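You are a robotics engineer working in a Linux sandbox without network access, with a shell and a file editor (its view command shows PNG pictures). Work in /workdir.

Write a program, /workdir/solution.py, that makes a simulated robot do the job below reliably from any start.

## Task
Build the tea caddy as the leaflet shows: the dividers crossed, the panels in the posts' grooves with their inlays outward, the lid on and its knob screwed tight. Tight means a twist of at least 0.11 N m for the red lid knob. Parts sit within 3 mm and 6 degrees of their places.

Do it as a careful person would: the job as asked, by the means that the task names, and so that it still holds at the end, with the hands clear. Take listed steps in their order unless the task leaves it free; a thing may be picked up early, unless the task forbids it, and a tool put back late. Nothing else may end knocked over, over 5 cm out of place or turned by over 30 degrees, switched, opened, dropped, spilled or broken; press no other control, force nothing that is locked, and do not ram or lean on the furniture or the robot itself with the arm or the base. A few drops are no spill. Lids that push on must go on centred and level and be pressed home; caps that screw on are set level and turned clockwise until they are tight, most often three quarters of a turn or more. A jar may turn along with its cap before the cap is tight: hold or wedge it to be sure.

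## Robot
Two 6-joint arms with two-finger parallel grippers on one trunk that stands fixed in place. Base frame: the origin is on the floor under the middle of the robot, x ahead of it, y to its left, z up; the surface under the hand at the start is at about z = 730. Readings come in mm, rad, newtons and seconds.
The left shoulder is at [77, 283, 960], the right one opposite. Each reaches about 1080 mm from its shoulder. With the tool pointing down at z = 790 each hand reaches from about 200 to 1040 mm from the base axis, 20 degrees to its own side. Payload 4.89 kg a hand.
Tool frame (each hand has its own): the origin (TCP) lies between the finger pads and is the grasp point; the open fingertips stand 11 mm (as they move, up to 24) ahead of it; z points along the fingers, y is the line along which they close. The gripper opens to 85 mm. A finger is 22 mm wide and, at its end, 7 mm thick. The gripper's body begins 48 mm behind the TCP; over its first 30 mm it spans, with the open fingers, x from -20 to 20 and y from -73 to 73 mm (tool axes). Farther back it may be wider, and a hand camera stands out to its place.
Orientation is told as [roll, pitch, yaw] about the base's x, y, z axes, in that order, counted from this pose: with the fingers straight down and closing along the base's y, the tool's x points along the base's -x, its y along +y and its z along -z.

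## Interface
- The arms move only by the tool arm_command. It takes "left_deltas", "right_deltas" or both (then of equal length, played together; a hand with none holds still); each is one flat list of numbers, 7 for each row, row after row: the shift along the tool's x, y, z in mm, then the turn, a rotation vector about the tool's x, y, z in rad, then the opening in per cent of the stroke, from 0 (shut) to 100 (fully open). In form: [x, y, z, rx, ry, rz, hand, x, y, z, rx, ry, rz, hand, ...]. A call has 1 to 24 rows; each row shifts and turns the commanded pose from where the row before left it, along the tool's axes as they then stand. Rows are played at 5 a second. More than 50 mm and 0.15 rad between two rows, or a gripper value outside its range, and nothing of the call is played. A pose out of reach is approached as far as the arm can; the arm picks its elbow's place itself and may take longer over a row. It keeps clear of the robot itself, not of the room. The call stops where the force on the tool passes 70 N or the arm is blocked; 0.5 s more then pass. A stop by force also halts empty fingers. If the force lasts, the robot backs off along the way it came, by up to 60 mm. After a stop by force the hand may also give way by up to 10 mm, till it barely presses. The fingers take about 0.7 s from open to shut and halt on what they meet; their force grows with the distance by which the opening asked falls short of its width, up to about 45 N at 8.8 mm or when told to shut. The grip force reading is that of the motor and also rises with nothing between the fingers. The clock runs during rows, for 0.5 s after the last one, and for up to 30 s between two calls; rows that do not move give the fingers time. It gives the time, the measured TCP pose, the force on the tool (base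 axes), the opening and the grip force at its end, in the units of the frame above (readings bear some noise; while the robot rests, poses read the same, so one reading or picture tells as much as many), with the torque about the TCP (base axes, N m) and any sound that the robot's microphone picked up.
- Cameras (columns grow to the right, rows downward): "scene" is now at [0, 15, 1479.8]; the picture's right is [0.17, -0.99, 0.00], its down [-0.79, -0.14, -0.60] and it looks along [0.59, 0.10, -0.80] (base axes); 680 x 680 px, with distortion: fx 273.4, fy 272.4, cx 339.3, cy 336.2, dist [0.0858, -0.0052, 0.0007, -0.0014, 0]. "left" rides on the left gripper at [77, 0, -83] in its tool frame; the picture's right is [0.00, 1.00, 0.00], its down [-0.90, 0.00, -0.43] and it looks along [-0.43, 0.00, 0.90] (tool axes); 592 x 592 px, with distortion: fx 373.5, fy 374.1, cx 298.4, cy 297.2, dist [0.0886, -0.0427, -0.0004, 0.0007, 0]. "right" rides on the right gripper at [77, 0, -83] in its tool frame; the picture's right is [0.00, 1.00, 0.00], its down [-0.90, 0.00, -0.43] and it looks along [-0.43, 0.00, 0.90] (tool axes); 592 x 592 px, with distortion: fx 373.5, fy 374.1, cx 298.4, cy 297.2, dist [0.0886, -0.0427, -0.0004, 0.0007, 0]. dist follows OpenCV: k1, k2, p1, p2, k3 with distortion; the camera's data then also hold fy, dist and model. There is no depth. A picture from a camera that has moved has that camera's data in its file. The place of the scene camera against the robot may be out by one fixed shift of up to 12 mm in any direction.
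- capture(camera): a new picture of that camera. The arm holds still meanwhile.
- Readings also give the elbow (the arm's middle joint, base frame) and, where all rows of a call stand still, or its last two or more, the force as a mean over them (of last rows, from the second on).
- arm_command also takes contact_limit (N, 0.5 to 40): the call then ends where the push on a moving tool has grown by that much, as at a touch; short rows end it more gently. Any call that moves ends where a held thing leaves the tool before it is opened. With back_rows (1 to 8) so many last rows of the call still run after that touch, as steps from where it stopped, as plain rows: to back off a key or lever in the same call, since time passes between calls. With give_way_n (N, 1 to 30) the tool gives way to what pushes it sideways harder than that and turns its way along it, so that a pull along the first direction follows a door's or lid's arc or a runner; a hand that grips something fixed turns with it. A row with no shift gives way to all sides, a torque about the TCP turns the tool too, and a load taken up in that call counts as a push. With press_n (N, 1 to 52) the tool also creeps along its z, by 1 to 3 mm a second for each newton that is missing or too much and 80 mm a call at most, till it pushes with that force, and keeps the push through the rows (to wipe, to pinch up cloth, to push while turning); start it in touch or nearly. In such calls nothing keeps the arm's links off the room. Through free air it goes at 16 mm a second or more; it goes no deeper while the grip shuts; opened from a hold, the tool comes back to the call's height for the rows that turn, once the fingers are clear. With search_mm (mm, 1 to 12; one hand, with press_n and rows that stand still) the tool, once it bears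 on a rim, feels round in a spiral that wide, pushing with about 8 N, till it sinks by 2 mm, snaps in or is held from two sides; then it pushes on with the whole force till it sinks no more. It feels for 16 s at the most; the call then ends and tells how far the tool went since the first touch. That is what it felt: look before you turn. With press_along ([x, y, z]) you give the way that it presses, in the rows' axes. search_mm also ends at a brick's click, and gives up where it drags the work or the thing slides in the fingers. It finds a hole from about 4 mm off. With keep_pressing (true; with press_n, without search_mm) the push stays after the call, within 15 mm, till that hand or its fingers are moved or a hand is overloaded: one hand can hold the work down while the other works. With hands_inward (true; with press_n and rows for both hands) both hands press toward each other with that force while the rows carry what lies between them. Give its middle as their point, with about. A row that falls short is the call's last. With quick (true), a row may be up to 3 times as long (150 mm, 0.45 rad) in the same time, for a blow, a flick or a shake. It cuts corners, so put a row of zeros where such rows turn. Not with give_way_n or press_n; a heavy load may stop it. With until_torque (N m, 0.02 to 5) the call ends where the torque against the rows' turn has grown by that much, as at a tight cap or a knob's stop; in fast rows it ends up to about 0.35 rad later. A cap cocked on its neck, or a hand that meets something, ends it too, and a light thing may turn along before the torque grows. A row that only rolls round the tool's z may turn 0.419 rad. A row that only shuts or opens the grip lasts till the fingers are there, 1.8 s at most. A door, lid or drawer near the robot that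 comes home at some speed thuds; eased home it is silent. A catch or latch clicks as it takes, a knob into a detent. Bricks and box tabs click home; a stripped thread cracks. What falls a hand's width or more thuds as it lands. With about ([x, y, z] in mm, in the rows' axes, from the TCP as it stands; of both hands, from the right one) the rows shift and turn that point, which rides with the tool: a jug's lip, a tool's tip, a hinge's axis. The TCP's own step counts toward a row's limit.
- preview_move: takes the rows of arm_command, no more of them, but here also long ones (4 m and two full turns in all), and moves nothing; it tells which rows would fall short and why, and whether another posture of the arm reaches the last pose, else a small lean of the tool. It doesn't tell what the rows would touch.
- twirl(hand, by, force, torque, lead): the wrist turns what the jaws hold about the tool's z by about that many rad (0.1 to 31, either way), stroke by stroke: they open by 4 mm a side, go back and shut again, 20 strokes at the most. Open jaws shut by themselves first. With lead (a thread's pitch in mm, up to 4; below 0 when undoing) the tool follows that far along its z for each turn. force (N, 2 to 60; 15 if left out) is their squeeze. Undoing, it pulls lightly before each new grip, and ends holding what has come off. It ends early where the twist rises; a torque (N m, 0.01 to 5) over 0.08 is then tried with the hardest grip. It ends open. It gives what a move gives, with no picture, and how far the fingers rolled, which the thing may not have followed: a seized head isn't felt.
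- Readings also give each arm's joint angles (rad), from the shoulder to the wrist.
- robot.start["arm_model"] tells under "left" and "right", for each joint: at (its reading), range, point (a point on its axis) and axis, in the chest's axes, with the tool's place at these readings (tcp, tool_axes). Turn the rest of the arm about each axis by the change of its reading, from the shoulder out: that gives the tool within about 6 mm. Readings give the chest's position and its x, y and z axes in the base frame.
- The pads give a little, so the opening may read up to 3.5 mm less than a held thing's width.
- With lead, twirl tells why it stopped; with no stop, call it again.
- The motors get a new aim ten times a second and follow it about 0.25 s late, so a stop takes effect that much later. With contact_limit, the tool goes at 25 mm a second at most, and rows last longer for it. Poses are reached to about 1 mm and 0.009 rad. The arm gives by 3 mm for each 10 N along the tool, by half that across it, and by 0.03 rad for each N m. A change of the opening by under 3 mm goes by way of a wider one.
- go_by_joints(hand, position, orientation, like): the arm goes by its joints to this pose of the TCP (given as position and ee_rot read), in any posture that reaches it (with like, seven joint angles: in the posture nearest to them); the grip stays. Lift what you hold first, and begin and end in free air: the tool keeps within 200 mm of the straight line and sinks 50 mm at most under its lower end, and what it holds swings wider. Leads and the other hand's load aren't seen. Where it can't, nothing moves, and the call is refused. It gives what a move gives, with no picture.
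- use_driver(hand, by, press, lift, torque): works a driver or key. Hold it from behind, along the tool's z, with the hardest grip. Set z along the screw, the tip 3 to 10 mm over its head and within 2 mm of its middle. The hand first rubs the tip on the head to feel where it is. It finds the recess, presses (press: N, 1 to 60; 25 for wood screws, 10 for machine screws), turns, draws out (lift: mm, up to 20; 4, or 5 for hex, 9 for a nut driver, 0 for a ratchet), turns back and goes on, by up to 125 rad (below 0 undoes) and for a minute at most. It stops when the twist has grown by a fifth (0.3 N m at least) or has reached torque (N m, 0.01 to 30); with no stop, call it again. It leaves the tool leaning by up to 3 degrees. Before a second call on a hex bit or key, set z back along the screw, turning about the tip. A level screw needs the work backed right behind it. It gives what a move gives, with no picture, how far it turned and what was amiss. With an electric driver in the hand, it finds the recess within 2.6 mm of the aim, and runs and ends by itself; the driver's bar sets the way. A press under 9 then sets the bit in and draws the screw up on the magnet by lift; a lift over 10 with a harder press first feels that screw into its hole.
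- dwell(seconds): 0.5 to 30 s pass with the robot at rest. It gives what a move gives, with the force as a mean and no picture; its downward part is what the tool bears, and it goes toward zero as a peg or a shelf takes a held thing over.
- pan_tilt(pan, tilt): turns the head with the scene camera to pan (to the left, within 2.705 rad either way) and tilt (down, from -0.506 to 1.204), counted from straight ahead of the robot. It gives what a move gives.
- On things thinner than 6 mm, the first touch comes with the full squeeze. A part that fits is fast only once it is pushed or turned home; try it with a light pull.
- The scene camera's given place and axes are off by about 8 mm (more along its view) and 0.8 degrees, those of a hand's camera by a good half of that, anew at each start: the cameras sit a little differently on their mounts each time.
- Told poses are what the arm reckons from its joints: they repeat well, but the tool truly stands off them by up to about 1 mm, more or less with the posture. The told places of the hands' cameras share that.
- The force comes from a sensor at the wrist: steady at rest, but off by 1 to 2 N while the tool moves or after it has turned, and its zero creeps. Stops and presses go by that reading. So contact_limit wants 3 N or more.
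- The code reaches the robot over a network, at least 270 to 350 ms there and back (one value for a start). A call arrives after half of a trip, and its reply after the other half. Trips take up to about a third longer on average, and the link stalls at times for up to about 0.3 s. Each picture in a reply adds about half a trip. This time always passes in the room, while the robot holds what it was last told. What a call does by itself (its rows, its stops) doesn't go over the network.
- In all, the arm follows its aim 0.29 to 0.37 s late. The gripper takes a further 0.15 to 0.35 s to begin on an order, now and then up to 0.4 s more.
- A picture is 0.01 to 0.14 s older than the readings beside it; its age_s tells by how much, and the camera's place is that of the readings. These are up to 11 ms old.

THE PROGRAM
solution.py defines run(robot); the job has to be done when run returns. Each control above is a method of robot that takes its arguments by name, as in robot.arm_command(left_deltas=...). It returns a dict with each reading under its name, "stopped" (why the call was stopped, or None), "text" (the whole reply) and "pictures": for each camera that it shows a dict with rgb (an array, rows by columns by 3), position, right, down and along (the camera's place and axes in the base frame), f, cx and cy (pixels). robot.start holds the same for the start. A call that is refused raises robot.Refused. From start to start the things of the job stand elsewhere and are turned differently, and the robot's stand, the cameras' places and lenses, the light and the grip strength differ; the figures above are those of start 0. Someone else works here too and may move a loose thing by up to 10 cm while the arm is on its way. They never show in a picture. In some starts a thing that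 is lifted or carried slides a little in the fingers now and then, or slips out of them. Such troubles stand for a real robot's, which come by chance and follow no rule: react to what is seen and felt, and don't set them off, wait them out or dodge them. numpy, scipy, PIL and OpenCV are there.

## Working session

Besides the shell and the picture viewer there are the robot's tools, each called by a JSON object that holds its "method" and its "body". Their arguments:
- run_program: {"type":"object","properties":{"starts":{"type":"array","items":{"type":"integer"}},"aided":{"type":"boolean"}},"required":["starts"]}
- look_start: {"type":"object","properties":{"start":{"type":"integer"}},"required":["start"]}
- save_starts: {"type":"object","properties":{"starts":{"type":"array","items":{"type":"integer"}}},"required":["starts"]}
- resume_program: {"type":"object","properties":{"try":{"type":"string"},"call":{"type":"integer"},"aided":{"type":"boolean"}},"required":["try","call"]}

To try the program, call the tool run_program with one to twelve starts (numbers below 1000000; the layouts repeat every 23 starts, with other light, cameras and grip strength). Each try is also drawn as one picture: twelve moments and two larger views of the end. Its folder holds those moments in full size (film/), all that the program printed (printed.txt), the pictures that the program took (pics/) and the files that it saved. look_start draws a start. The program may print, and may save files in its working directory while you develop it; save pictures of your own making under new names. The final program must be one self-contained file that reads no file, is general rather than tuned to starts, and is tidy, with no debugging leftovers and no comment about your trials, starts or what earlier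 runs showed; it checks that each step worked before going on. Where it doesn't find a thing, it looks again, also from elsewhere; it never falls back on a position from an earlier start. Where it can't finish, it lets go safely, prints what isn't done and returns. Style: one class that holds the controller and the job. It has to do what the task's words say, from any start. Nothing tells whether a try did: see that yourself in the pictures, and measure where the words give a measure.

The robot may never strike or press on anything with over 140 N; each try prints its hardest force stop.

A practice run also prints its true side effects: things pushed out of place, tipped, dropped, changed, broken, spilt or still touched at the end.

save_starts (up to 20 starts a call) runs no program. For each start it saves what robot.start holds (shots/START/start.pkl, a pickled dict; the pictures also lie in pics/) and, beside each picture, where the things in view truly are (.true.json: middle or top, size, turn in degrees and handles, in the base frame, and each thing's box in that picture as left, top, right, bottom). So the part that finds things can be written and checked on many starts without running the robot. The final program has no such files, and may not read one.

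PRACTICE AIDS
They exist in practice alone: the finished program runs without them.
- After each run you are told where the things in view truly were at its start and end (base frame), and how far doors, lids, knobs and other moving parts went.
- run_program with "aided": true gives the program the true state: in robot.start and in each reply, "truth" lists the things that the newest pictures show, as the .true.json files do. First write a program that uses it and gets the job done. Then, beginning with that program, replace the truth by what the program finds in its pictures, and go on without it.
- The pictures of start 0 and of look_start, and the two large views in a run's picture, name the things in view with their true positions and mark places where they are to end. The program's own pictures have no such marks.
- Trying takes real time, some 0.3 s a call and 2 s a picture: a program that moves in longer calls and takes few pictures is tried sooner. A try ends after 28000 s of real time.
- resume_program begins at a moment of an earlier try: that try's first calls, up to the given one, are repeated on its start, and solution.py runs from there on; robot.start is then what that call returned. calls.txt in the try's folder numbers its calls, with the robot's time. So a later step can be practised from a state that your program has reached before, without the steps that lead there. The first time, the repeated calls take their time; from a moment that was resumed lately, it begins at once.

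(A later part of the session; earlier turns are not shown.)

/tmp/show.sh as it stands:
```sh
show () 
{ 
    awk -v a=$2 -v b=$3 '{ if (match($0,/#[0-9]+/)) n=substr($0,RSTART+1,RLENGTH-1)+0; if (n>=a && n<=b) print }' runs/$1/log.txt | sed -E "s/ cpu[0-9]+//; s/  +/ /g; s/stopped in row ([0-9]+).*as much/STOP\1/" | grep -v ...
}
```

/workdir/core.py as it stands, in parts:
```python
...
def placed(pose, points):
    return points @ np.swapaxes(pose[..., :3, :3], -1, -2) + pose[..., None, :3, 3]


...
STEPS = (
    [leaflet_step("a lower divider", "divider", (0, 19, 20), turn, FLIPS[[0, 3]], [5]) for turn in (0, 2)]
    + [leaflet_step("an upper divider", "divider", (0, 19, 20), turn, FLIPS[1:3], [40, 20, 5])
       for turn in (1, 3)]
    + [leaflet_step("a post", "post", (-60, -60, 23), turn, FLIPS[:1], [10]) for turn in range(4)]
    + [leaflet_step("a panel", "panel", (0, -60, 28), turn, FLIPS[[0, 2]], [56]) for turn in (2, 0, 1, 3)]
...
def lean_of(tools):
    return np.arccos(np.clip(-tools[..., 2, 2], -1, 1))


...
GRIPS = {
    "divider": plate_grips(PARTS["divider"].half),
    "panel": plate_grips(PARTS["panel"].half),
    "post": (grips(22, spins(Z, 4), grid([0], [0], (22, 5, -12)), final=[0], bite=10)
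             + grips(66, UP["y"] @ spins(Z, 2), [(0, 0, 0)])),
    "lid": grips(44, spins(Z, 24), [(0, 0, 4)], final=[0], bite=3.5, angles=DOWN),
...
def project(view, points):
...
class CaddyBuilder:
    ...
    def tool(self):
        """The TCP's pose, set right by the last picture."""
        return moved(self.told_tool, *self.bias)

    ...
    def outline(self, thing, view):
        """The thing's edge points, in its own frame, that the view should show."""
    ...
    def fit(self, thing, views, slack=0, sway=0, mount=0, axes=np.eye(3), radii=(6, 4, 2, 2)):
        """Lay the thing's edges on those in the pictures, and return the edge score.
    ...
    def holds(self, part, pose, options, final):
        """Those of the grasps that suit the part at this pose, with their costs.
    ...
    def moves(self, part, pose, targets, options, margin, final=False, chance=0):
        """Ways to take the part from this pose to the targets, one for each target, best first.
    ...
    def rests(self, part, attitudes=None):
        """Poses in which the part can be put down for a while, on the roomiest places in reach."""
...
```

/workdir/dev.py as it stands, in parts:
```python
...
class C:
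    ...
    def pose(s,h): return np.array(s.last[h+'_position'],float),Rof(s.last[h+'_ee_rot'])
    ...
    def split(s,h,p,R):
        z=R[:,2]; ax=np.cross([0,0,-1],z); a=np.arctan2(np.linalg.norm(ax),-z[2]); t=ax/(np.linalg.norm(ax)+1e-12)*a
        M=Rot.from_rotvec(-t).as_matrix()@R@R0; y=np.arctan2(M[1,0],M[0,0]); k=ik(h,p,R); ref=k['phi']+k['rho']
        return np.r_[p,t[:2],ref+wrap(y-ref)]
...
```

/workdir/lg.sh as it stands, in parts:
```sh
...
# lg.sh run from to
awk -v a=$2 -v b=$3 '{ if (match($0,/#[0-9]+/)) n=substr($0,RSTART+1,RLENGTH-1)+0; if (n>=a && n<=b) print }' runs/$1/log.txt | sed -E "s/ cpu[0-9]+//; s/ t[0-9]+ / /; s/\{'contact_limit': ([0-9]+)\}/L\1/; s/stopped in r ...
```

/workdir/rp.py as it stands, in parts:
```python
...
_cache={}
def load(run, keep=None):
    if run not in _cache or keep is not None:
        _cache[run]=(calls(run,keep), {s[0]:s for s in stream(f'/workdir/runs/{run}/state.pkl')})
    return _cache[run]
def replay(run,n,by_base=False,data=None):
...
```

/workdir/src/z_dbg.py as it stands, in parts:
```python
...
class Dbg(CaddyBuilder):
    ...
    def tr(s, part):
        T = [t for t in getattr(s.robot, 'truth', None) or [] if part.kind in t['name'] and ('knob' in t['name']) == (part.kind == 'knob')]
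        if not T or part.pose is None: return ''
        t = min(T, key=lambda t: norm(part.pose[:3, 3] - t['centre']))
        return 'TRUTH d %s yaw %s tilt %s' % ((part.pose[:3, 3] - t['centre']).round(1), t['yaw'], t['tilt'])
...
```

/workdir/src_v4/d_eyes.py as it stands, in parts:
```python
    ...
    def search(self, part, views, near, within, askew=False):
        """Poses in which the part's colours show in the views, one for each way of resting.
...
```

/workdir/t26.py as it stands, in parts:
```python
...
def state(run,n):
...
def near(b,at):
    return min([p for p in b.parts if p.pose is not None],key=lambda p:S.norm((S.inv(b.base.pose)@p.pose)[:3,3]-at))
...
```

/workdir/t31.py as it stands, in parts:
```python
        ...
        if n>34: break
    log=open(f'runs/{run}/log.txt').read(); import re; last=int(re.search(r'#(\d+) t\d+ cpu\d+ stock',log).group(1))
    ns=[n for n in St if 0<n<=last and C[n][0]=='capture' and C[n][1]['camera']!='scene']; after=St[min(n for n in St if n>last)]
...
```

```bash
cd /workdir; source /tmp/show.sh; export OMP_NUM_THREADS=1; show 022_start206 214 337 | grep -E "align|STOP|check|seated|track" | awk 'NR<=22 || NR>=60' | cut -c1-150 | head -50; cat > t33.py <<'E'
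from t26 import *
for n,at in ((197,(158,77,3)),(234,(359,58,3))):
    b=state('022_start112',n); p=near(b,at)
    print([(q.kind,(S.inv(b.base.pose)@q.pose)[:2,3].round()) for q in b.parts if q.kind not in S.RACKS], (S.inv(b.base.pose)@b.leaflet.pose)[:2,3])
    R=b.rests(p); goals=b.base.pose@S.STEPS[3].poses
    for spot in np.unique((S.inv(b.base.pose)@R)[:,:2,3].round(),axis=0):
        Q=R[S.norm((S.inv(b.base.pose)@R)[:,:2,3]-spot,axis=1)<2]
        up=np.max(Q[:,2,:3]@goals[:,2,:3].T,-1); onend=Q[abs(Q[:,2,0])>0.9]; edge=Q[up>0.9]
        ok=[bool(next(b.moves(p,e,goals,[g for g in S.GRIPS['divider'] if g.final],4,True),None)) for e in edge]
        ok2=[bool(next(b.moves(p,e,edge,S.GRIPS['divider'],4),None)) for e in onend]
        print(spot,len(onend),len(edge),sum(ok),sum(ok2),len(list(b.moves(p,p.pose,onend,S.GRIPS['divider'],1.5))))
    o,g,c=b.holds(p,p.pose,S.GRIPS['divider'],False); u=np.argsort(c)[:150]; print(np.isfinite(c).sum(), np.unique((S.lean_of(p.pose@g[u])/S.DEGREE).round(),return_counts=True))
E
timeout 400 python3 t33.py
```

```text
 #216 t470 track divider [ 0.18 0.03 -0.01] [-0.08 -0.16 0.05] seen True n 174 q 0.44 TRUTH d [-0.3 -0.1 -0.5] yaw -30.0 tilt 180
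 #222 t482 track divider [ 0.92 0.17 -0.23] [-0.08 -0.42 0.1 ] seen True n 138 q 0.47 TRUTH d [-0.5 -0. 4.1] yaw -45.0 tilt 180
 #223 t484 align 1 [ 0.2 0.16 -74.32] [ 0.06 -0.47 -0.16] foot [0.04 0.14] aim [0. 0.]
 #225 t487 track divider [ 0.92 0.19 -0.04] [-0.11 -0.32 0.1 ] seen True n 138 q 0.46 TRUTH d [-0.4 -0. 4.2] yaw -45.0 tilt 180
 #227 t490 align 2 [ -0.2 -0.49 -42.03] [-0.43 0.4 0.4 ] foot [-0.06 -0.34] aim [-0.29 -0.2 ]
 #229 t495 align 1 [ -0.06 0.01 -23.51] [ 0.31 -0.52 0.4 ] foot [-0.25 -0.1 ] aim [-0.29 -0.2 ]
 #232 t501 align 2 [-0.09 0.2 -6.12] [ 0.03 -0.12 -0.12] foot [-0.13 0.19] aim [0. 0.]
 #233 t503 play 5 {'contact_limit': 5} F [0.4, 0.6, 0.8] gap 4.8 STOP5 held [-0.24 0.25 -4.01] [ 0.08 -0.29 -0.12]
 #235 t504 track divider [ 0.96 0.18 -0.05] [-0.09 -0.26 0.09] seen True n 138 q 0.45 TRUTH d [-0.6 0.7 4.4] yaw -45.0 tilt 180
 #235 t504 align 0 [-0.05 0.35 -7.58] [ 0.4 -0.2 -0.1] foot [-0.12 0.21] aim [-0.09 0.08]
 #236 t507 play 6 {'contact_limit': 5} F [0.2, -0.3, 0.8] gap 4.8 STOP6 held [-0.05 0.49 -4.28] [ 0.4 -0.2 -0.1]
 #238 t508 track divider [ 0.95 0.18 -0.05] [-0.08 -0.28 0.09] seen True n 138 q 0.45 TRUTH d [-0.6 0.7 4.4] yaw -45.0 tilt 180
 #241 t513 align 3 [-0.07 -0.41 -7.79] [-0.18 0.36 -0.08] foot [ 0.06 -0.34] aim [ 0.02 -0.2 ]
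 #242 t516 play 6 {'contact_limit': 5} F [0.4, 0.4, 0.3] gap 4.8 STOP6 held [ 0.01 -0.53 -4.78] [-0.06 0.08 -0.03]
 #244 t517 track divider [1.38 0.18 0.11] [-0.11 0.49 0.13] seen True n 138 q 0.47 TRUTH d [-0.2 0.8 4.5] yaw -45.0 tilt 180
 #248 t523 align 4 [ 0.46 0.12 -7.63] [ 0.32 -0.34 -0.13] foot [0.34 0.01] aim [0.17 0.22]
 #249 t525 play 6 {'contact_limit': 5} F [-0.7, 0.7, 1.8] gap 4.8 STOP6 held [ 0.52 0.4 -5.13] [ 0.32 -0.51 -0.13]
 #251 t526 track divider [ 0.95 0.18 -0.05] [-0.15 -0.3 0.09] seen True n 137 q 0.45 TRUTH d [-1. 1.8 4. ] yaw -45.0 tilt 179
 #252 t528 align 1 [-0.42 0.01 -7.7 ] [ 0.32 0.36 -0.21] foot [-0.3 -0.1] aim [-0.33 -0.06]
 #253 t530 play 6 {'contact_limit': 5} F [-0.6, 1.7, 1.0] gap 4.8 STOP6 held [-0.07 0.3 -5.2 ] [ 0.15 0.36 -0.21]
 #255 t532 track divider [1.05 0.17 0.09] [-0.13 -0.03 0.11] seen True n 136 q 0.48 TRUTH d [-0.5 1.5 3.6] yaw -45.0 tilt 179
 #256 t534 align 1 [ 0.18 -0.34 -8.61] [-0.14 0.04 -0.11] foot [ 0.19 -0.29] aim [ 0.34 -0.22]
 #332 t636 play 7 {'contact_limit': 8} F [-2.0, 3.8, 1.2] gap 4.8 STOP5 held [-0.54 -0.16 -2.03] [-0.5 0.07 -0.2 ]
 #333 t638 play 7 {'contact_limit': 12} F [-3.8, 3.6, 1.4] gap 4.8 STOP7 held [-0.64 -0.03 -2.02] [-0.33 0.01 -0.09]
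 #333 t638 seated [-0.64 -0.03 -2.02] [-0.33 0.01 -0.09]
 #337 t644 track divider [-0.8 -0.15 -0.19] [-0.11 0.12 0.05] seen True n 193 q 0.49 TRUTH d [-0.4 0.8 -0. ] yaw -45.0 tilt 180
 #337 t644 check [-0.8 -0.15 -0.19] [-0.11 0.12 0.05] True
[('lid', array([226., -57.])), ('post', array([  55., -134.])), ('post', array([113., -92.])), ('post', array([124., 235.])), ('post', array([198., 152.])), ('knob', array([428.,  19.]))] [ -4.65 283.91]
[160.  78.] 48 20 20 4 27
[320. 118.] 48 24 24 4 29
[360.  58.] 48 10 10 4 36
364 (array([ 0.,  7.,  8., 15., 22., 23., 30., 37., 38., 45.]), array([26, 24, 24, 35, 10, 11, 12,  4,  2,  2]))
[('lid', array([226., -57.])), ('post', array([  55., -134.])), ('post', array([113., -92.])), ('post', array([124., 235.])), ('post', array([198., 152.])), ('knob', array([428.,  19.]))] [ -4.65 283.91]
[160.  78.] 48 20 20 4 15
[320. 118.] 48 24 24 4 15
[360.  58.] 48 10 10 4 18
336 (array([ 0.,  7.,  8., 15., 22., 23., 30., 37., 38., 45.]), array([26, 22, 22, 35, 11, 12, 14,  3,  4,  1]))
```

```bash
cd /workdir; source /tmp/show.sh; sh2(){ show $1 $2 $3 | grep -E "STOP|play|check|seated" | sed -E "s/ t[0-9]+//; s/\{'contact_limit': ([0-9]+)\}/L\1/; s/gap [0-9.]+ //; s/play //" | cut -c1-120; }; sh2 022_start206 226 337; echo; sh2 022_start113 198 292; grep -h " check " runs/022_start206/log.txt runs/022_start113/log.txt | cut -c1-100; python3 - <<'E'
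import glob,re,collections
H=collections.defaultdict(list)
for f in sorted(glob.glob('/workdir/runs/0[12]*/log.txt')):
    if f.split('/')[3][:3]<'013': continue
    step=None; n=0
    for l in open(f):
        m=re.search(r'== (\d+) ',l)
        if m: step=int(m.group(1)); n=0
        if ' pick ' in l: n=0
        if "'contact_limit': 5}" in l and 'stopped' in l and 'held' in l: n+=1
        if ' seated ' in l and step is not None: H['lower' if step<2 else 'upper' if step<4 else 'post' if step<8 else 'panel' if step<12 else 'lid'].append(n); n=0
        if 'does not go in' in l and 'MISHAP' in l: H['fail'].append((f.split('/')[3],step))
for k,v in H.items(): print(k, sorted(collections.Counter(v).items()))
E
```

```text
 #228 13 L5 F [0.0, 0.0, 2.1] held [ -0.54 -0.52 -23.93] [-0.37 0.28 0.4 ]
 #230 11 L5 F [0.0, -0.3, -0.1] held [-0.21 0.57 -7.71] [ 0.31 -0.52 0.4 ]
 #233 5 L5 F [0.4, 0.6, 0.8] STOP5 held [-0.24 0.25 -4.01] [ 0.08 -0.29 -0.12]
 #236 6 L5 F [0.2, -0.3, 0.8] STOP6 held [-0.05 0.49 -4.28] [ 0.4 -0.2 -0.1]
 #242 6 L5 F [0.4, 0.4, 0.3] STOP6 held [ 0.01 -0.53 -4.78] [-0.06 0.08 -0.03]
 #249 6 L5 F [-0.7, 0.7, 1.8] STOP6 held [ 0.52 0.4 -5.13] [ 0.32 -0.51 -0.13]
 #253 6 L5 F [-0.6, 1.7, 1.0] STOP6 held [-0.07 0.3 -5.2 ] [ 0.15 0.36 -0.21]
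 #257 8 L5 F [-1.0, 1.7, 0.0] STOP5 held [ 0.21 -0.43 -8.21] [-0.25 -0.19 -0.06]
 #262 6 L5 F [-0.3, 0.4, 0.0] STOP6 held [-0.25 0.93 -5.23] [ 0.16 -0.24 -0.1 ]
 #269 7 L5 F [-1.0, 3.5, -1.1] STOP4 held [ 0.29 -0.38 -6.69] [-0.81 -0.05 -0.1 ]
 #276 6 L5 F [-0.6, -0.4, 0.3] STOP4 held [ 0.55 0.29 -4.97] [ 0.21 -0.34 -0.11]
 #281 6 L5 F [-0.2, 0.0, 0.9] STOP6 held [-0.33 0.4 -4.35] [-0.24 -0.44 -0.23]
 #288 7 L5 F [2.7, 1.2, 0.2] STOP6 held [-0.09 -0.47 -5.05] [-0.32 -0.1 -0.11]
 #294 6 L5 F [0.3, -0.4, 0.9] STOP6 held [ 0.05 0.85 -4.82] [ 0.21 0.56 -0.1 ]
 #298 7 L5 F [0.1, 0.8, 0.3] STOP6 held [-0.58 -0.32 -5.36] [-0.14 0.23 -0.17]
 #303 6 L5 F [0.8, 0.0, 0.7] STOP6 held [ 0.49 0.02 -5.09] [-0.07 0.3 -0.01]
 #310 6 L5 F [-0.6, 0.8, 0.4] STOP5 held [-0.42 0.51 -5.5 ] [-0.26 0.25 -0.04]
 #317 6 L5 F [1.6, 3.3, -0.4] STOP6 held [-0.63 -0.65 -5.87] [-0.76 0.32 -0.12]
 #323 6 L5 F [-0.1, -0.3, 0.6] STOP4 held [ 0.58 0.07 -6.72] [0.24 0.37 0.05]
 #330 6 L5 F [-3.9, 4.2, 2.1] held [-0.67 0.01 -2.23] [-0.27 0.35 -0.15]
 #331 7 L5 F [-2.1, 3.6, 1.0] STOP5 held [-0.54 -0.01 -2.03] [-0.5 0.07 -0.2 ]
 #332 7 L8 F [-2.0, 3.8, 1.2] STOP5 held [-0.54 -0.16 -2.03] [-0.5 0.07 -0.2 ]
 #333 7 L12 F [-3.8, 3.6, 1.4] STOP7 held [-0.64 -0.03 -2.02] [-0.33 0.01 -0.09]
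 #333 seated [-0.64 -0.03 -2.02] [-0.33 0.01 -0.09]
 #337 check [-0.8 -0.15 -0.19] [-0.11 0.12 0.05] True

 #199 6 L7 F [0.2, -0.2, 0.1] held [ -0.23 0.01 -45.62] [-0.14 0.78 0.19]
 #202 12 L5 F [-0.5, 0.2, 0.2] held [ -0.43 0.56 -22.77] [ 0. -0.16 0.07]
 #206 11 L5 F [0.1, 0.2, 0.9] STOP4 held [ -0.54 0.36 -22.76] [0.4 0.19 0.17]
 #211 11 L5 F [-0.6, 0.1, 0.7] STOP5 held [ -0.64 0.52 -22.2 ] [-0.15 0.24 -0.06]
 #215 11 L5 F [-0.2, 0.2, 1.7] STOP4 held [ -0.68 0.55 -22.86] [-0.14 0.26 -0.56]
 #220 11 L5 F [0.5, 0.7, 0.8] STOP5 held [ -0.19 0.81 -22.7 ] [-0.2 0.18 -0.44]
 #224 11 L5 F [0.1, 0.0, 0.8] STOP5 held [ -0.41 0.88 -22.48] [ 0.13 -0.15 -0.42]
 #230 11 L5 F [0.0, 0.4, 0.7] STOP4 held [ -0.37 0.85 -22.96] [-0.19 0.37 -0.53]
 #235 11 L5 F [0.2, 0.1, 0.8] STOP4 held [ -0.43 1.06 -23.04] [-0.08 0.41 -0.53]
 #242 11 L5 F [-0.2, 0.2, 0.7] STOP4 held [ -0.8 1.09 -22.52] [ 0.93 -0.2 0.1 ]
 #249 10 L5 F [0.0, -0.4, 1.0] STOP5 held [ -0.09 1.28 -22.03] [0.2 0.69 0.02]
 #253 11 L5 F [0.2, 0.1, 0.9] STOP4 held [ -0.71 1.5 -22.72] [-0.2 -0.31 -0.46]
 #257 11 L5 F [-0.1, 0.3, 0.5] STOP4 held [ -0.01 0.8 -22.61] [-0.2 -0.24 -0.46]
 #262 11 L5 F [0.1, 0.3, -0.2] STOP4 held [ 0.15 2.06 -22.38] [ 0.45 -0.3 -0.4 ]
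 #267 11 L5 F [0.5, -0.1, 0.6] STOP4 held [ -1.21 0.07 -22.41] [ 0.18 0.08 -0.05]
 #271 11 L5 F [0.1, 0.7, -0.1] held [ 0.7 -0.15 -7.33] [-0.24 -0.27 -0.03]
 #273 6 L5 F [0.4, -0.1, -0.8] STOP5 held [ 0.2 0.13 -5.93] [ 0.45 -0.27 0.05]
 #278 7 L5 F [-0.6, 0.4, 1.2] STOP5 held [ 0.16 0.17 -6.28] [-0.24 -0.3 0.14]
 #285 6 L5 F [-0.4, -0.1, 2.9] held [ 0.6 -0.08 -2.86] [-0.27 -0.5 0.02]
 #286 7 L5 F [0.2, 0.0, 0.5] STOP4 held [ 0.67 -0.15 -2.86] [-0.27 -0.5 0.02]
 #287 7 L8 F [-0.3, 0.0, 0.5] STOP5 held [ 0.76 -0.38 -2.86] [-0.39 -0.62 0.12]
 #288 7 L12 F [0.7, 0.3, 0.1] STOP7 held [ 0.61 -0.1 -2.86] [-0.1 -0.62 0.04]
 #288 seated [ 0.61 -0.1 -2.86] [-0.1 -0.62 0.04]
 #292 check [-0.27 0.36 -0.07] [-0.09 0.17 -0.11] True
     #121 t267 cpu30 check [-0.66  0.05 -0.12] [ 0.22  0.04 -0.55] True
     #148 t314 cpu31 check [0.09 0.72 0.01] [ 0.63  0.05 -0.31] True
     #195 t414 cpu42 check [-0.32 -0.07 -0.14] [-0.13  0.17  0.16] True
     #337 t644 cpu53 check [-0.8  -0.15 -0.19] [-0.11  0.12  0.05] True
     #67 t131 cpu19 check [ 0.17 -0.24 -0.18] [ 0.14  0.07 -0.05] True
     #189 t408 cpu49 check [-0.14  0.26 -0.04] [-0.45 -0.07  0.08] True
     #292 t541 cpu54 check [-0.27  0.36 -0.07] [-0.09  0.17 -0.11] True
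     #333 t627 cpu61 check [ 0.02 -0.13 -0.09] [-0.22  0.22 -0.24] True
fail [(('013_start44', None), 1), (('017_start106', 2), 10)]
lower [(1, 110), (2, 2)]
upper [(1, 60), (2, 17), (3, 10), (4, 7), (5, 6), (7, 2), (9, 2), (16, 1), (18, 1), (19, 1), (22, 1), (29, 1)]
post [(1, 130), (2, 10), (3, 5), (4, 1), (6, 1), (11, 1)]
panel [(1, 149), (2, 2)]
lid [(1, 60)]
```

```bash
cd /workdir; sed -n 10,40p rp.py; grep -n "def track" -A32 src/d_eyes.py; grep -n "def fit" -A50 src/d_eyes.py | head -75
```

```text
    return _cache[run]
def replay(run,n,by_base=False,data=None):
    C,St=data or load(run,{n})
    _,side,mount,base,leaf,tint,parts=St[n][:7]
    k=n
    while 'left_position' not in C[k][2]: k-=1
    rb=types.SimpleNamespace(start=C[k][2], capture=lambda camera: C[n][2])
    b=S.CaddyBuilder(rb); b.side,b.mount,b.base.pose,b.leaflet.pose,b.board_tint=side,mount,base,leaf,tint
    for p,(kind,pose,held,fg,step) in zip(b.parts,parts):
        p.pose=pose; p.step=next((s for s in S.STEPS if s.name==step),None)
        if held: b.held=p; p.first_grip=p.grip=fg; p.least=b.gap; p.taken_at=fg[:3,3]
    v=b.look(by_base); v.n=n; b.truth=C[n][2].get('truth')
    return b,v
def rel(T,G):
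    D=S.inv(G)@T; return '%s %s'%(D[:3,3].round(2),(S.turn_of(D)/S.DEGREE).round(2))
def rect(v,pose,xs,zs,y=0,s=12):
    X,Zz=np.meshgrid(np.arange(*xs,1/s),np.arange(zs[1],zs[0],-1/s))
    P=S.placed(pose,np.stack([X,0*X+y,Zz],-1).reshape(-1,3)); U=S.project(v,P).reshape(*X.shape,2)
    return cv2.remap(v.image,U.astype(np.float32),None,cv2.INTER_CUBIC)
235:    def track(self, part, view, slack, spread, axes=np.eye(3), ceiling=np.inf):
236-        """Measure a part that should be within the slack of its pose.
237-
238-        Return whether it has clearly shifted instead, by something like the spread and with its
239-        middle no higher than the ceiling.
240-        """
241-        score = self.fit(part, [view], slack, axes=axes, radii=(4, 3, 2))
242-        steady = part.pose, part.seen
243-        gain = self.settle(part, [view], spread, slack, axes, 1200, ceiling) - score
244-        distance, angle = gap_between(part.pose, steady[0])
245-        shifted = gain > 3 + 0.03 * abs(score) and distance + 30 * angle > 1.3 and part.pose[2, 3] < ceiling
246-        if not shifted:
247-            part.pose, part.seen = steady
248-        return shifted
249-
250-    def recognise(self, part, polls, poses):
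251-        """Give the part the pose, of these and their look-alikes, that edges and colours bear out best.
252-
253-        Unless it then stands clearly upright or flat, the fit is shaken out of false minima.
254-        """
255-        def rated(score):
256-            gap = clearance(part.pose @ part.shape.boxes, solids, 5)
257-            colour = colour_score(part.shape, part.pose[None], polls)[0]
258-            score += 60 * coverage(part.shape, part.pose[None], polls)[0] - 3 * max(abs(gap) - 1, 0)
259-            return Record(pose=part.pose, seen=part.seen and abs(gap) < 3 and colour > 0.1, score=score,
260-                          quality=part.quality)
261-
262-        def better(best, other):
263-            return other if (other.seen, other.score) > (best.seen, best.score) else best
264-
265-        part.pose, solids, half = poses[0], self.solids(part, self.leaflet), part.shape.half
266-        swing, lengthwise = 3 / half.max(), (*0.3 * half * (half == half.max()), 0, 0, 0)
267-        polls = sorted(polls, key=lambda poll: -len(self.outline(part, poll.view)))[:4]
54:    def fit(self, thing, views, slack=0, sway=0, mount=0, axes=np.eye(3), radii=(6, 4, 2, 2)):
55-        """Lay the thing's edges on those in the pictures, and return the edge score.
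56-
57-        slack, sway and mount are the expected errors (3 shifts, 3 turns) of the thing's pose along
58-        the axes, of each view's pose and of the camera's mount; what has none stays as it is.
59-        thing.seen then tells whether the pictures bear the thing out.
60-        """
61-        start = thing.pose
62-        spread = np.concatenate([np.zeros(6) + s for s in [slack, mount] + [sway] * len(views)])
63-        state = np.concatenate([np.zeros(6), self.mount] + [view.sway for view in views])
64-        shown = [(i, view, smooth(view), edges) for i, view in enumerate(views)
65-                 if len(edges := self.outline(thing, view))]
66-        for radius in radii if shown else ():
67-            slopes, offsets, trust = [], [], []
68-            for i, view, image, edges in shown:
69-                points = placed(thing.pose, edges[:, :3])
70-                pixels, normals = edge_pixels(view, thing.pose, edges)
71-                pull = dot(project(view, points + 0.1 * np.eye(3)[:, None]) - pixels, normals).T / 0.1
72-                own, seen = (np.hstack([pull @ turn, np.cross(points - pivot[:3, 3], pull) @ turn])
73-                             for pivot, turn in ((thing.pose, axes), (view.pose, view.pose[:3, :3])))
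74-                slope = np.zeros((len(edges), len(state)))
75-                slope[:, :6], slope[:, 6:12], slope[:, 12 + 6 * i:18 + 6 * i] = own, -seen, -seen
76-                slopes.append(slope * spread)
77-                for store, found in zip((offsets, trust), nearest_edges(image, pixels, normals, radius)):
78-                    store.append(found)
79-            slopes, offsets, trust = np.vstack(slopes), np.hstack(offsets), np.hstack(trust)
80-            prior = np.divide(state, spread, out=np.zeros_like(state), where=spread > 0)
81-            step = np.zeros_like(state)
82-            for scale in (radius, radius / 2, radius / 3, radius / 3):
83-                weighted = slopes.T * trust / (1 + ((offsets - slopes @ step) / scale) ** 2) ** 2
84-                step = np.linalg.solve(weighted @ slopes + np.eye(len(state)), weighted @ offsets - prior)
85-            state = state + step * spread
86-            thing.pose, self.mount = moved(start, axes @ state[:3], axes @ state[3:6]), state[6:12]
87-            if np.any(sway):
88-                for view, own_sway in zip(views, state[12:].reshape(-1, 6)):
89-                    view.sway = own_sway
90-                    view.pose = view.told @ frame(*np.split(self.mount + own_sway, 2))
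91-        score = sum(edge_score(view, image, thing.pose[None], edges)[0] for _, view, image, edges in shown)
92-        thing.quality = (score - 5) / (1 + sum(len(edges) for *_, edges in shown))
93-        thing.seen = thing.quality > 0.08
94-        return score
95-
96-    def climb(self, score, pose, spread, axes=np.eye(3), rounds=5, count=250):
97-        """Random search for the best scoring pose near the given one."""
98-        for shrink in 0.6 ** np.arange(rounds):
99-            steps = self.random.normal(size=(count, 6)) * spread * shrink
100-            steps[0] = 0
101-            tries = moved(pose, steps[:, :3] @ axes.T, steps[:, 3:] @ axes.T)
102-            scores = score(tries)
103-            pose = tries[scores.argmax()]
104-        return pose, scores.max()
```

```bash
cd /workdir; export OMP_NUM_THREADS=1; cat > t34.py <<'E'
from rp import *
import re,glob
runs=sys.argv[1:]
for run in runs:
    items=[]; step=None; last=None
    for l in open(f'runs/{run}/log.txt'):
        if m:=re.search(r'== (\d+) ',l): step=int(m.group(1))
        if ' pick ' in l: tr=[]; stops=0; fin='final' in l
        if m:=re.search(r'#(\d+) .* track (divider|panel|post)',l): tr.append(int(m.group(1)))
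        if "'contact_limit': 5}" in l and 'stopped' in l and 'held' in l: stops+=1
        if (m:=re.search(r'seated \[(.*?)\]',l)) and fin and step in (0,1,2,3) and len(tr)>2: items.append((step,tr[2],float(m.group(1).split()[2])*(1 if step<2 else -1),stops))
    data=load(run,{n for _,n,_,_ in items})
    for step,n,z,stops in items:
        out=[]
        for sz in (0.3,1.5):
            b,v=replay(run,n,True,data); p=b.held
            if p is None: break
            p.pose=b.tool@p.first_grip; a=p.pose
            sc=b.fit(p,[v],(0.8,0.3,sz,0.003,0.012,0.002),axes=b.tool[:3,:3],radii=(4,3,2))
            d=b.tool[:3,:3].T@(p.pose[:3,3]-a[:3,3]); out.append('x %5.2f z %5.2f sc %5.1f'%(d[0],d[2],sc))
        print(run,step,n,'seat %5.2f stops %2d | '%(z,stops),' | '.join(out),flush=True)
    _cache.clear() if '_cache' in globals() else None
E
timeout 560 python3 t34.py 022_start206 022_start113 022_start112 022_start111 020_start203 020_start201 020_start204 021_start207 021_start209 021_start211 2>&1 | cut -c4-
```

```text
_start206 0 106 seat  0.04 stops  2 |  x  0.22 z -0.31 sc  69.3 | x  0.29 z -0.42 sc  69.2
_start206 1 132 seat  0.17 stops  2 |  x -0.19 z -0.06 sc  77.1 | x -0.18 z -0.09 sc  77.0
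_start206 2 181 seat  0.36 stops  1 |  x  0.29 z -0.12 sc  65.6 | x  0.42 z -0.32 sc  65.9
_start206 3 225 seat  2.02 stops 18 |  x  0.92 z -0.04 sc  62.9 | x  1.01 z -0.58 sc  62.8
_start113 0 60 seat -0.12 stops  1 |  x -0.33 z -0.47 sc  72.7 | x -0.21 z -0.74 sc  72.3
_start113 1 180 seat  0.04 stops  1 |  x  0.19 z -0.39 sc  71.2 | x  0.30 z -0.64 sc  70.8
_start113 2 200 seat  2.86 stops 16 |  x  0.96 z  0.04 sc  65.7 | x  0.89 z  0.46 sc  65.9
_start113 3 322 seat  0.30 stops  1 |  x  0.13 z -0.07 sc  73.7 | x  0.20 z -0.29 sc  73.7
_start112 0 42 seat  0.23 stops  1 |  x -0.23 z -0.14 sc  73.7 | x -0.21 z -0.20 sc  73.5
_start112 1 63 seat  0.45 stops  1 |  x  0.10 z  0.15 sc  76.8 | x  0.07 z  0.24 sc  77.1
_start112 2 168 seat  1.77 stops  5 |  x  0.46 z -0.00 sc  61.6 | x  0.45 z  0.06 sc  61.6
_start112 3 388 seat  0.52 stops  5 |  x  0.09 z -0.02 sc  61.0 | x  0.11 z -0.13 sc  60.8
_start111 0 104 seat  0.11 stops  1 |  x  0.20 z  0.11 sc  65.7 | x  0.17 z  0.17 sc  65.7
_start111 1 300 seat  0.30 stops  1 |  x  0.32 z  0.03 sc  64.8 | x  0.31 z  0.05 sc  64.8
_start111 2 339 seat -0.19 stops  1 |  x -0.16 z -0.34 sc  52.5 | x  0.06 z -0.94 sc  53.4
_start111 3 382 seat  0.03 stops  2 |  x  0.24 z -0.01 sc  55.0 | x  0.25 z -0.03 sc  55.0
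_start203 0 42 seat  0.30 stops  1 |  x -0.16 z -0.14 sc  76.0 | x -0.12 z -0.20 sc  75.9
_start203 1 61 seat  0.44 stops  1 |  x  0.56 z  0.21 sc  80.3 | x  0.52 z  0.29 sc  80.2
_start203 2 98 seat  0.33 stops 29 |  x  1.04 z  0.01 sc  64.4 | x  1.04 z  0.02 sc  64.3
_start203 3 300 seat  0.52 stops  1 |  x  0.26 z  0.01 sc  68.1 | x  0.26 z -0.00 sc  68.1
_start201 0 42 seat  0.27 stops  1 |  x  0.13 z  0.10 sc  65.8 | x  0.11 z  0.14 sc  65.9
_start201 1 61 seat  0.24 stops  1 |  x -0.04 z  0.11 sc  67.9 | x -0.09 z  0.18 sc  68.2
_start201 2 116 seat  2.81 stops 22 |  x -0.01 z -0.01 sc  53.3 | x -0.02 z  0.02 sc  53.3
_start201 3 260 seat  0.30 stops  4 |  x -0.00 z  0.03 sc  55.7 | x -0.03 z  0.09 sc  55.7
_start204 0 42 seat  0.06 stops  1 |  x -0.28 z -0.19 sc  57.5 | x -0.16 z -0.33 sc  57.3
_start204 1 63 seat  0.49 stops  1 |  x  0.08 z -0.13 sc  61.7 | x -0.08 z  0.03 sc  62.1
_start204 2 101 seat  0.74 stops  2 |  x  0.04 z -0.17 sc  50.1 | x  0.14 z -0.36 sc  50.2
_start204 3 149 seat  0.67 stops  3 |  x -0.17 z  0.06 sc  52.1 | x -0.24 z  0.17 sc  52.1
_start207 0 41 seat  0.10 stops  1 |  x -0.25 z -0.05 sc  71.6 | x -0.23 z -0.10 sc  71.6
_start207 1 59 seat  0.59 stops  1 |  x -0.17 z  0.10 sc  72.8 | x -0.20 z  0.18 sc  73.0
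_start207 2 78 seat  1.30 stops 19 |  x  0.47 z  0.05 sc  68.5 | x -0.02 z  0.86 sc  68.4
_start207 3 221 seat  0.26 stops  5 |  x -0.21 z -0.26 sc  68.2 | x -0.12 z -0.51 sc  68.5
_start209 0 42 seat  0.14 stops  1 |  x  0.13 z -0.49 sc  81.3 | x  0.22 z -0.65 sc  80.7
_start209 1 63 seat  0.26 stops  1 |  x  0.19 z -0.23 sc  81.2 | x  0.25 z -0.34 sc  80.8
_start209 2 103 seat  0.50 stops  2 |  x -0.05 z  0.05 sc  67.9 | x -0.12 z  0.16 sc  68.0
_start209 3 152 seat  0.69 stops  9 |  x  0.49 z  0.05 sc  69.5 | x  0.39 z  0.18 sc  69.6
_start211 0 42 seat  0.08 stops  1 |  x  0.61 z  0.33 sc  74.0 | x  0.28 z  0.76 sc  75.3
_start211 1 60 seat  0.10 stops  1 |  x -0.05 z -0.04 sc  83.6 | x -0.06 z -0.04 sc  83.5
_start211 2 99 seat -0.01 stops  4 |  x  0.13 z -0.16 sc  63.9 | x  0.21 z -0.51 sc  64.2
_start211 3 157 seat -0.92 stops  1 |  x  0.34 z -0.09 sc  61.0 | x  0.56 z -1.38 sc  66.0
```

```bash
cd /workdir; export OMP_NUM_THREADS=1; cat > t35.py <<'E'
from rp import *
rows=[]
for run,n in (('022_start113',200),('022_start113',322),('020_start203',98),('022_start206',225)):
    b,v=replay(run,n,True); p=b.held; p.pose=a=b.tool@p.first_grip
    b.fit(p,[v],(0.8,0.3,0.3,0.003,0.012,0.002),axes=b.tool[:3,:3],radii=(4,3,2))
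    img=data=load(run,{n})[0][n][2]['pictures']['left']['rgb']
    K=3; x0,x1,y0,y1=250,350,130,560
    big=cv2.resize(img[y0:y1,x0:x1],None,fx=K,fy=K,interpolation=cv2.INTER_CUBIC); plain=big.copy()
    for pose,col in ((p.pose,(0,255,255)),):
        p0=p.pose; p.pose=pose; U=S.project(v,S.placed(pose,b.outline(p,v)[:,:3])); p.pose=p0
        for u in U: cv2.circle(big,(int(round((u[0]-x0+.5)*K-.5)),int(round((u[1]-y0+.5)*K-.5))),1,col,-1)
    print(run,n,U.min(0),U.max(0))
    rows.append(big)
cv2.imwrite('m1.png',np.hstack(rows)[:,:,::-1])
E
python3 t35.py
```

```text
022_start113 200 [305.81 181.76] [331.11 507.01]
022_start113 322 [306.48 191.43] [330.22 525.08]
020_start203 98 [271.01 191.15] [294.52 528.51]
022_start206 225 [279.66 190.47] [299.02 522.93]
```

View /workdir/m1.png

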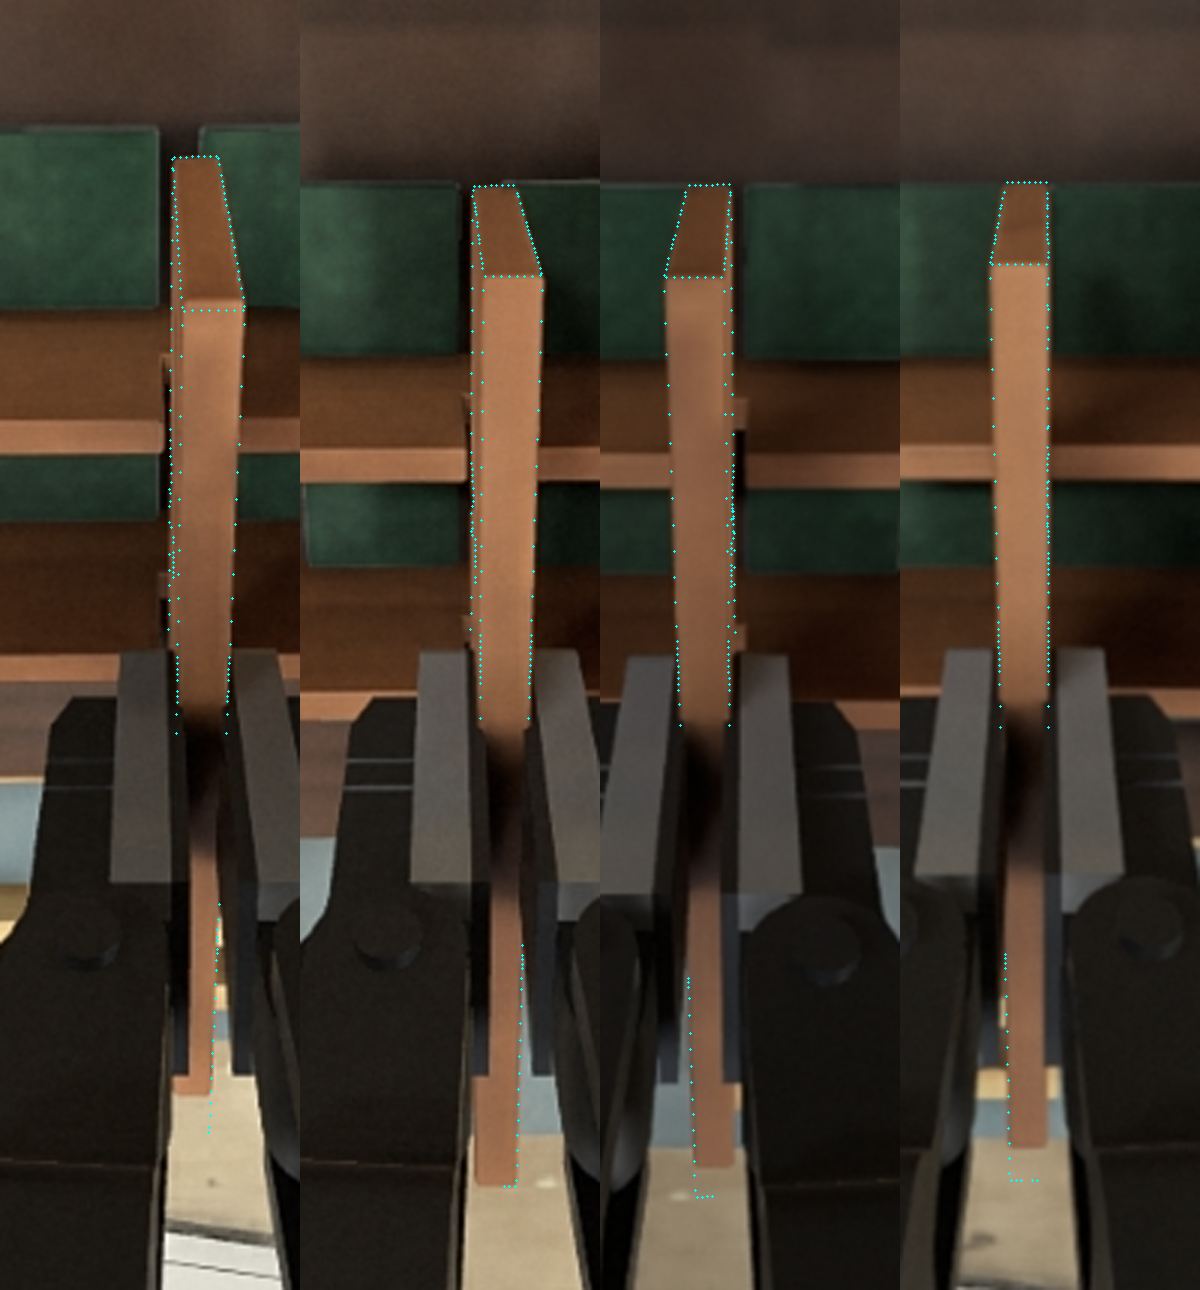

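```bash
cd /workdir; sed -n 1,53p src/d_eyes.py; grep -n "def settle" -A22 src/d_eyes.py; grep -n "def edge_score" -A22 src/c_pic.py; grep -n "fingers" src/c_pic.py src/d_eyes.py
```

```text
    # ------------------------------------------------------------ seeing

    def make_view(self, picture, mount):
        axes = np.array([picture["right"], picture["down"], picture["along"]]).T
        told = frame(picture["position"], turn_of(axes))
        lens = Record(f=picture["f"], fy=picture.get("fy", picture["f"]), cx=picture["cx"],
                      cy=picture["cy"], dist=tuple(picture.get("dist", np.zeros(5))))
        return Record(image=np.asarray(picture["rgb"], np.uint8), lens=lens, told=told,
                      pose=told @ frame(mount[:3], mount[3:]), sway=np.zeros(6),
                      fingers=np.zeros((0, 4, 4)))

    def grade(self, view):
        """Sort the picture's pixels into colours, with the work board as the grey card."""
        points = placed(self.base.pose, grid(np.arange(-380, 400, 20), np.arange(-90, 180, 20),
                                             [BOARD_TOP]))
        pixels = project(view, points)
        bare = in_picture(view, pixels)
        bare[bare] = ~hidden(np.vstack([self.solids(), view.fingers]), view.pose[:3, 3], points[bare])
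        if bare.sum() >= 20:
            self.board_tint = np.median(tint(sample(view.image, pixels[None, bare])[0]), 0)
        view.votes = colour_votes(view.image, self.board_tint)

    def others(self, *without):
        """The things on the table whose place is known."""
        return [thing for thing in (self.base, self.leaflet, *self.parts)
                if thing.pose is not None and not any(thing is other for other in without)]

    def solids(self, *without):
        """The boxes of the table, the board, the board's fittings and the things, in this order."""
        return np.vstack([self.base.pose @ JIG.boxes]
                         + [thing.pose @ thing.shape.boxes for thing in self.others(*without)])

    def polls(self, thing, views):
        """The views' colour votes, without those that the other things explain."""
        coats = [(self.base.pose, JIG)] + [(other.pose, other.shape) for other in self.others(thing)]
        boxes, hues = zip(*[(pose @ solid, hue) for pose, shape in coats for solid, hue in shape.coat])
        return [poll(view, np.vstack([boxes, view.fingers]), hues + (palette(*COLOURS),) * len(view.fingers))
                for view in views]

    def outline(self, thing, view):
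        """The thing's edge points, in its own frame, that the view should show."""
        eye, shape = view.pose[:3, 3], thing.shape
        local = placed(inv(thing.pose), eye[None])[0]
        sight = local - shape.curved[:, :3]
        rim = dot(sight, shape.curved[:, 6:9]) * dot(sight, shape.curved[:, 9:]) < 0
        edges = np.vstack([shape.edges, shape.curved[rim, :6], *[shape.front] * int(unit(local)[1] < -0.2)])
        points = placed(thing.pose, edges[:, :3])
        pixels = project(view, points)
        shown = in_picture(view, pixels)
        boxes = np.vstack([self.solids(thing), thing.pose @ shape.boxes, view.fingers])
        shown[shown] = ~hidden(boxes, eye, points[shown])
        return edges[shown][np.unique(pixels[shown] // 2 @ (1, 1000), return_index=True)[1]]

225:    def settle(self, part, views, spread, slack, axes=np.eye(3), count=200, ceiling=np.inf):
226-        """Measure a part whose pose is known to about the spread; return its edge score."""
227-        def score(poses):
228-            total = sum(edge_score(view, image, poses, edges, 1.5) for view, image, edges in shown)
229-            return np.where(poses[:, 2, 3] < ceiling, total, -np.inf)
230-
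231-        shown = [(view, smooth(view), self.outline(part, view)) for view in views]
232-        part.pose, _ = self.climb(score, part.pose, spread, axes, 4, count)
233-        return self.fit(part, views, slack, axes=axes, radii=(4, 3, 2))
234-
235-    def track(self, part, view, slack, spread, axes=np.eye(3), ceiling=np.inf):
236-        """Measure a part that should be within the slack of its pose.
237-
238-        Return whether it has clearly shifted instead, by something like the spread and with its
239-        middle no higher than the ceiling.
240-        """
241-        score = self.fit(part, [view], slack, axes=axes, radii=(4, 3, 2))
242-        steady = part.pose, part.seen
243-        gain = self.settle(part, [view], spread, slack, axes, 1200, ceiling) - score
244-        distance, angle = gap_between(part.pose, steady[0])
245-        shifted = gain > 3 + 0.03 * abs(score) and distance + 30 * angle > 1.3 and part.pose[2, 3] < ceiling
246-        if not shifted:
247-            part.pose, part.seen = steady
143:def edge_score(view, image, poses, edges, width=1.0):
144-    """For each pose, the edge points that the picture bears out, less a toll for every point."""
145-    if not len(edges):
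146-        return np.zeros(len(poses))
147-    pixels, normals = edge_pixels(view, poses, edges)
148-    step = contrast(sample(image, pixels + width * normals), sample(image, pixels - width * normals))
149-    return (step / (step + 0.6) - 0.35).sum(-1)
150-
151-
152-def nearest_edges(image, pixels, normals, radius):
153-    """Offset along each normal to the best edge within the radius, and the trust in it."""
154-    offsets = np.arange(-radius - 1, radius + 1.1, 0.5)
155-    across = pixels[:, None] + offsets[:, None] * normals[:, None]
156-    along = normals[:, None, ::-1] * (-1, 1)
157-    profile = sum(sample(image, across + k * along) for k in (-1, 0, 1)) / 3
158-    slope = norm(profile[:, 2:] - profile[:, :-2], axis=-1)
159-    before, here, after, offsets = slope[:, :-2], slope[:, 1:-1], slope[:, 2:], offsets[2:-2]
160-    strength = np.minimum(2 * contrast(profile[:, 3:-1], profile[:, 1:-3]), 2)
161-    strength *= (here >= before) & (here >= after)
162-    best = np.arange(len(pixels)), (strength * np.exp(-(offsets / radius) ** 2)).argmax(1)
163-    peak = 0.25 * (before - after)[best] / np.minimum((before - 2 * here + after)[best], -1e-6)
164-    return offsets[best[1]] + np.clip(peak, -0.5, 0.5), np.clip(strength[best] - 0.2, 0, 1)
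165-
src/d_eyes.py:10:                      fingers=np.zeros((0, 4, 4)))
src/d_eyes.py:18:        bare[bare] = ~hidden(np.vstack([self.solids(), view.fingers]), view.pose[:3, 3], points[bare])
src/d_eyes.py:37:        return [poll(view, np.vstack([boxes, view.fingers]), hues + (palette(*COLOURS),) * len(view.fingers))
src/d_eyes.py:50:        boxes = np.vstack([self.solids(thing), thing.pose @ shape.boxes, view.fingers])
src/d_eyes.py:137:        before, polls = view.pose, [poll(view, view.fingers)]
src/d_eyes.py:158:        polls = [poll(view, view.fingers) for view in views]
```

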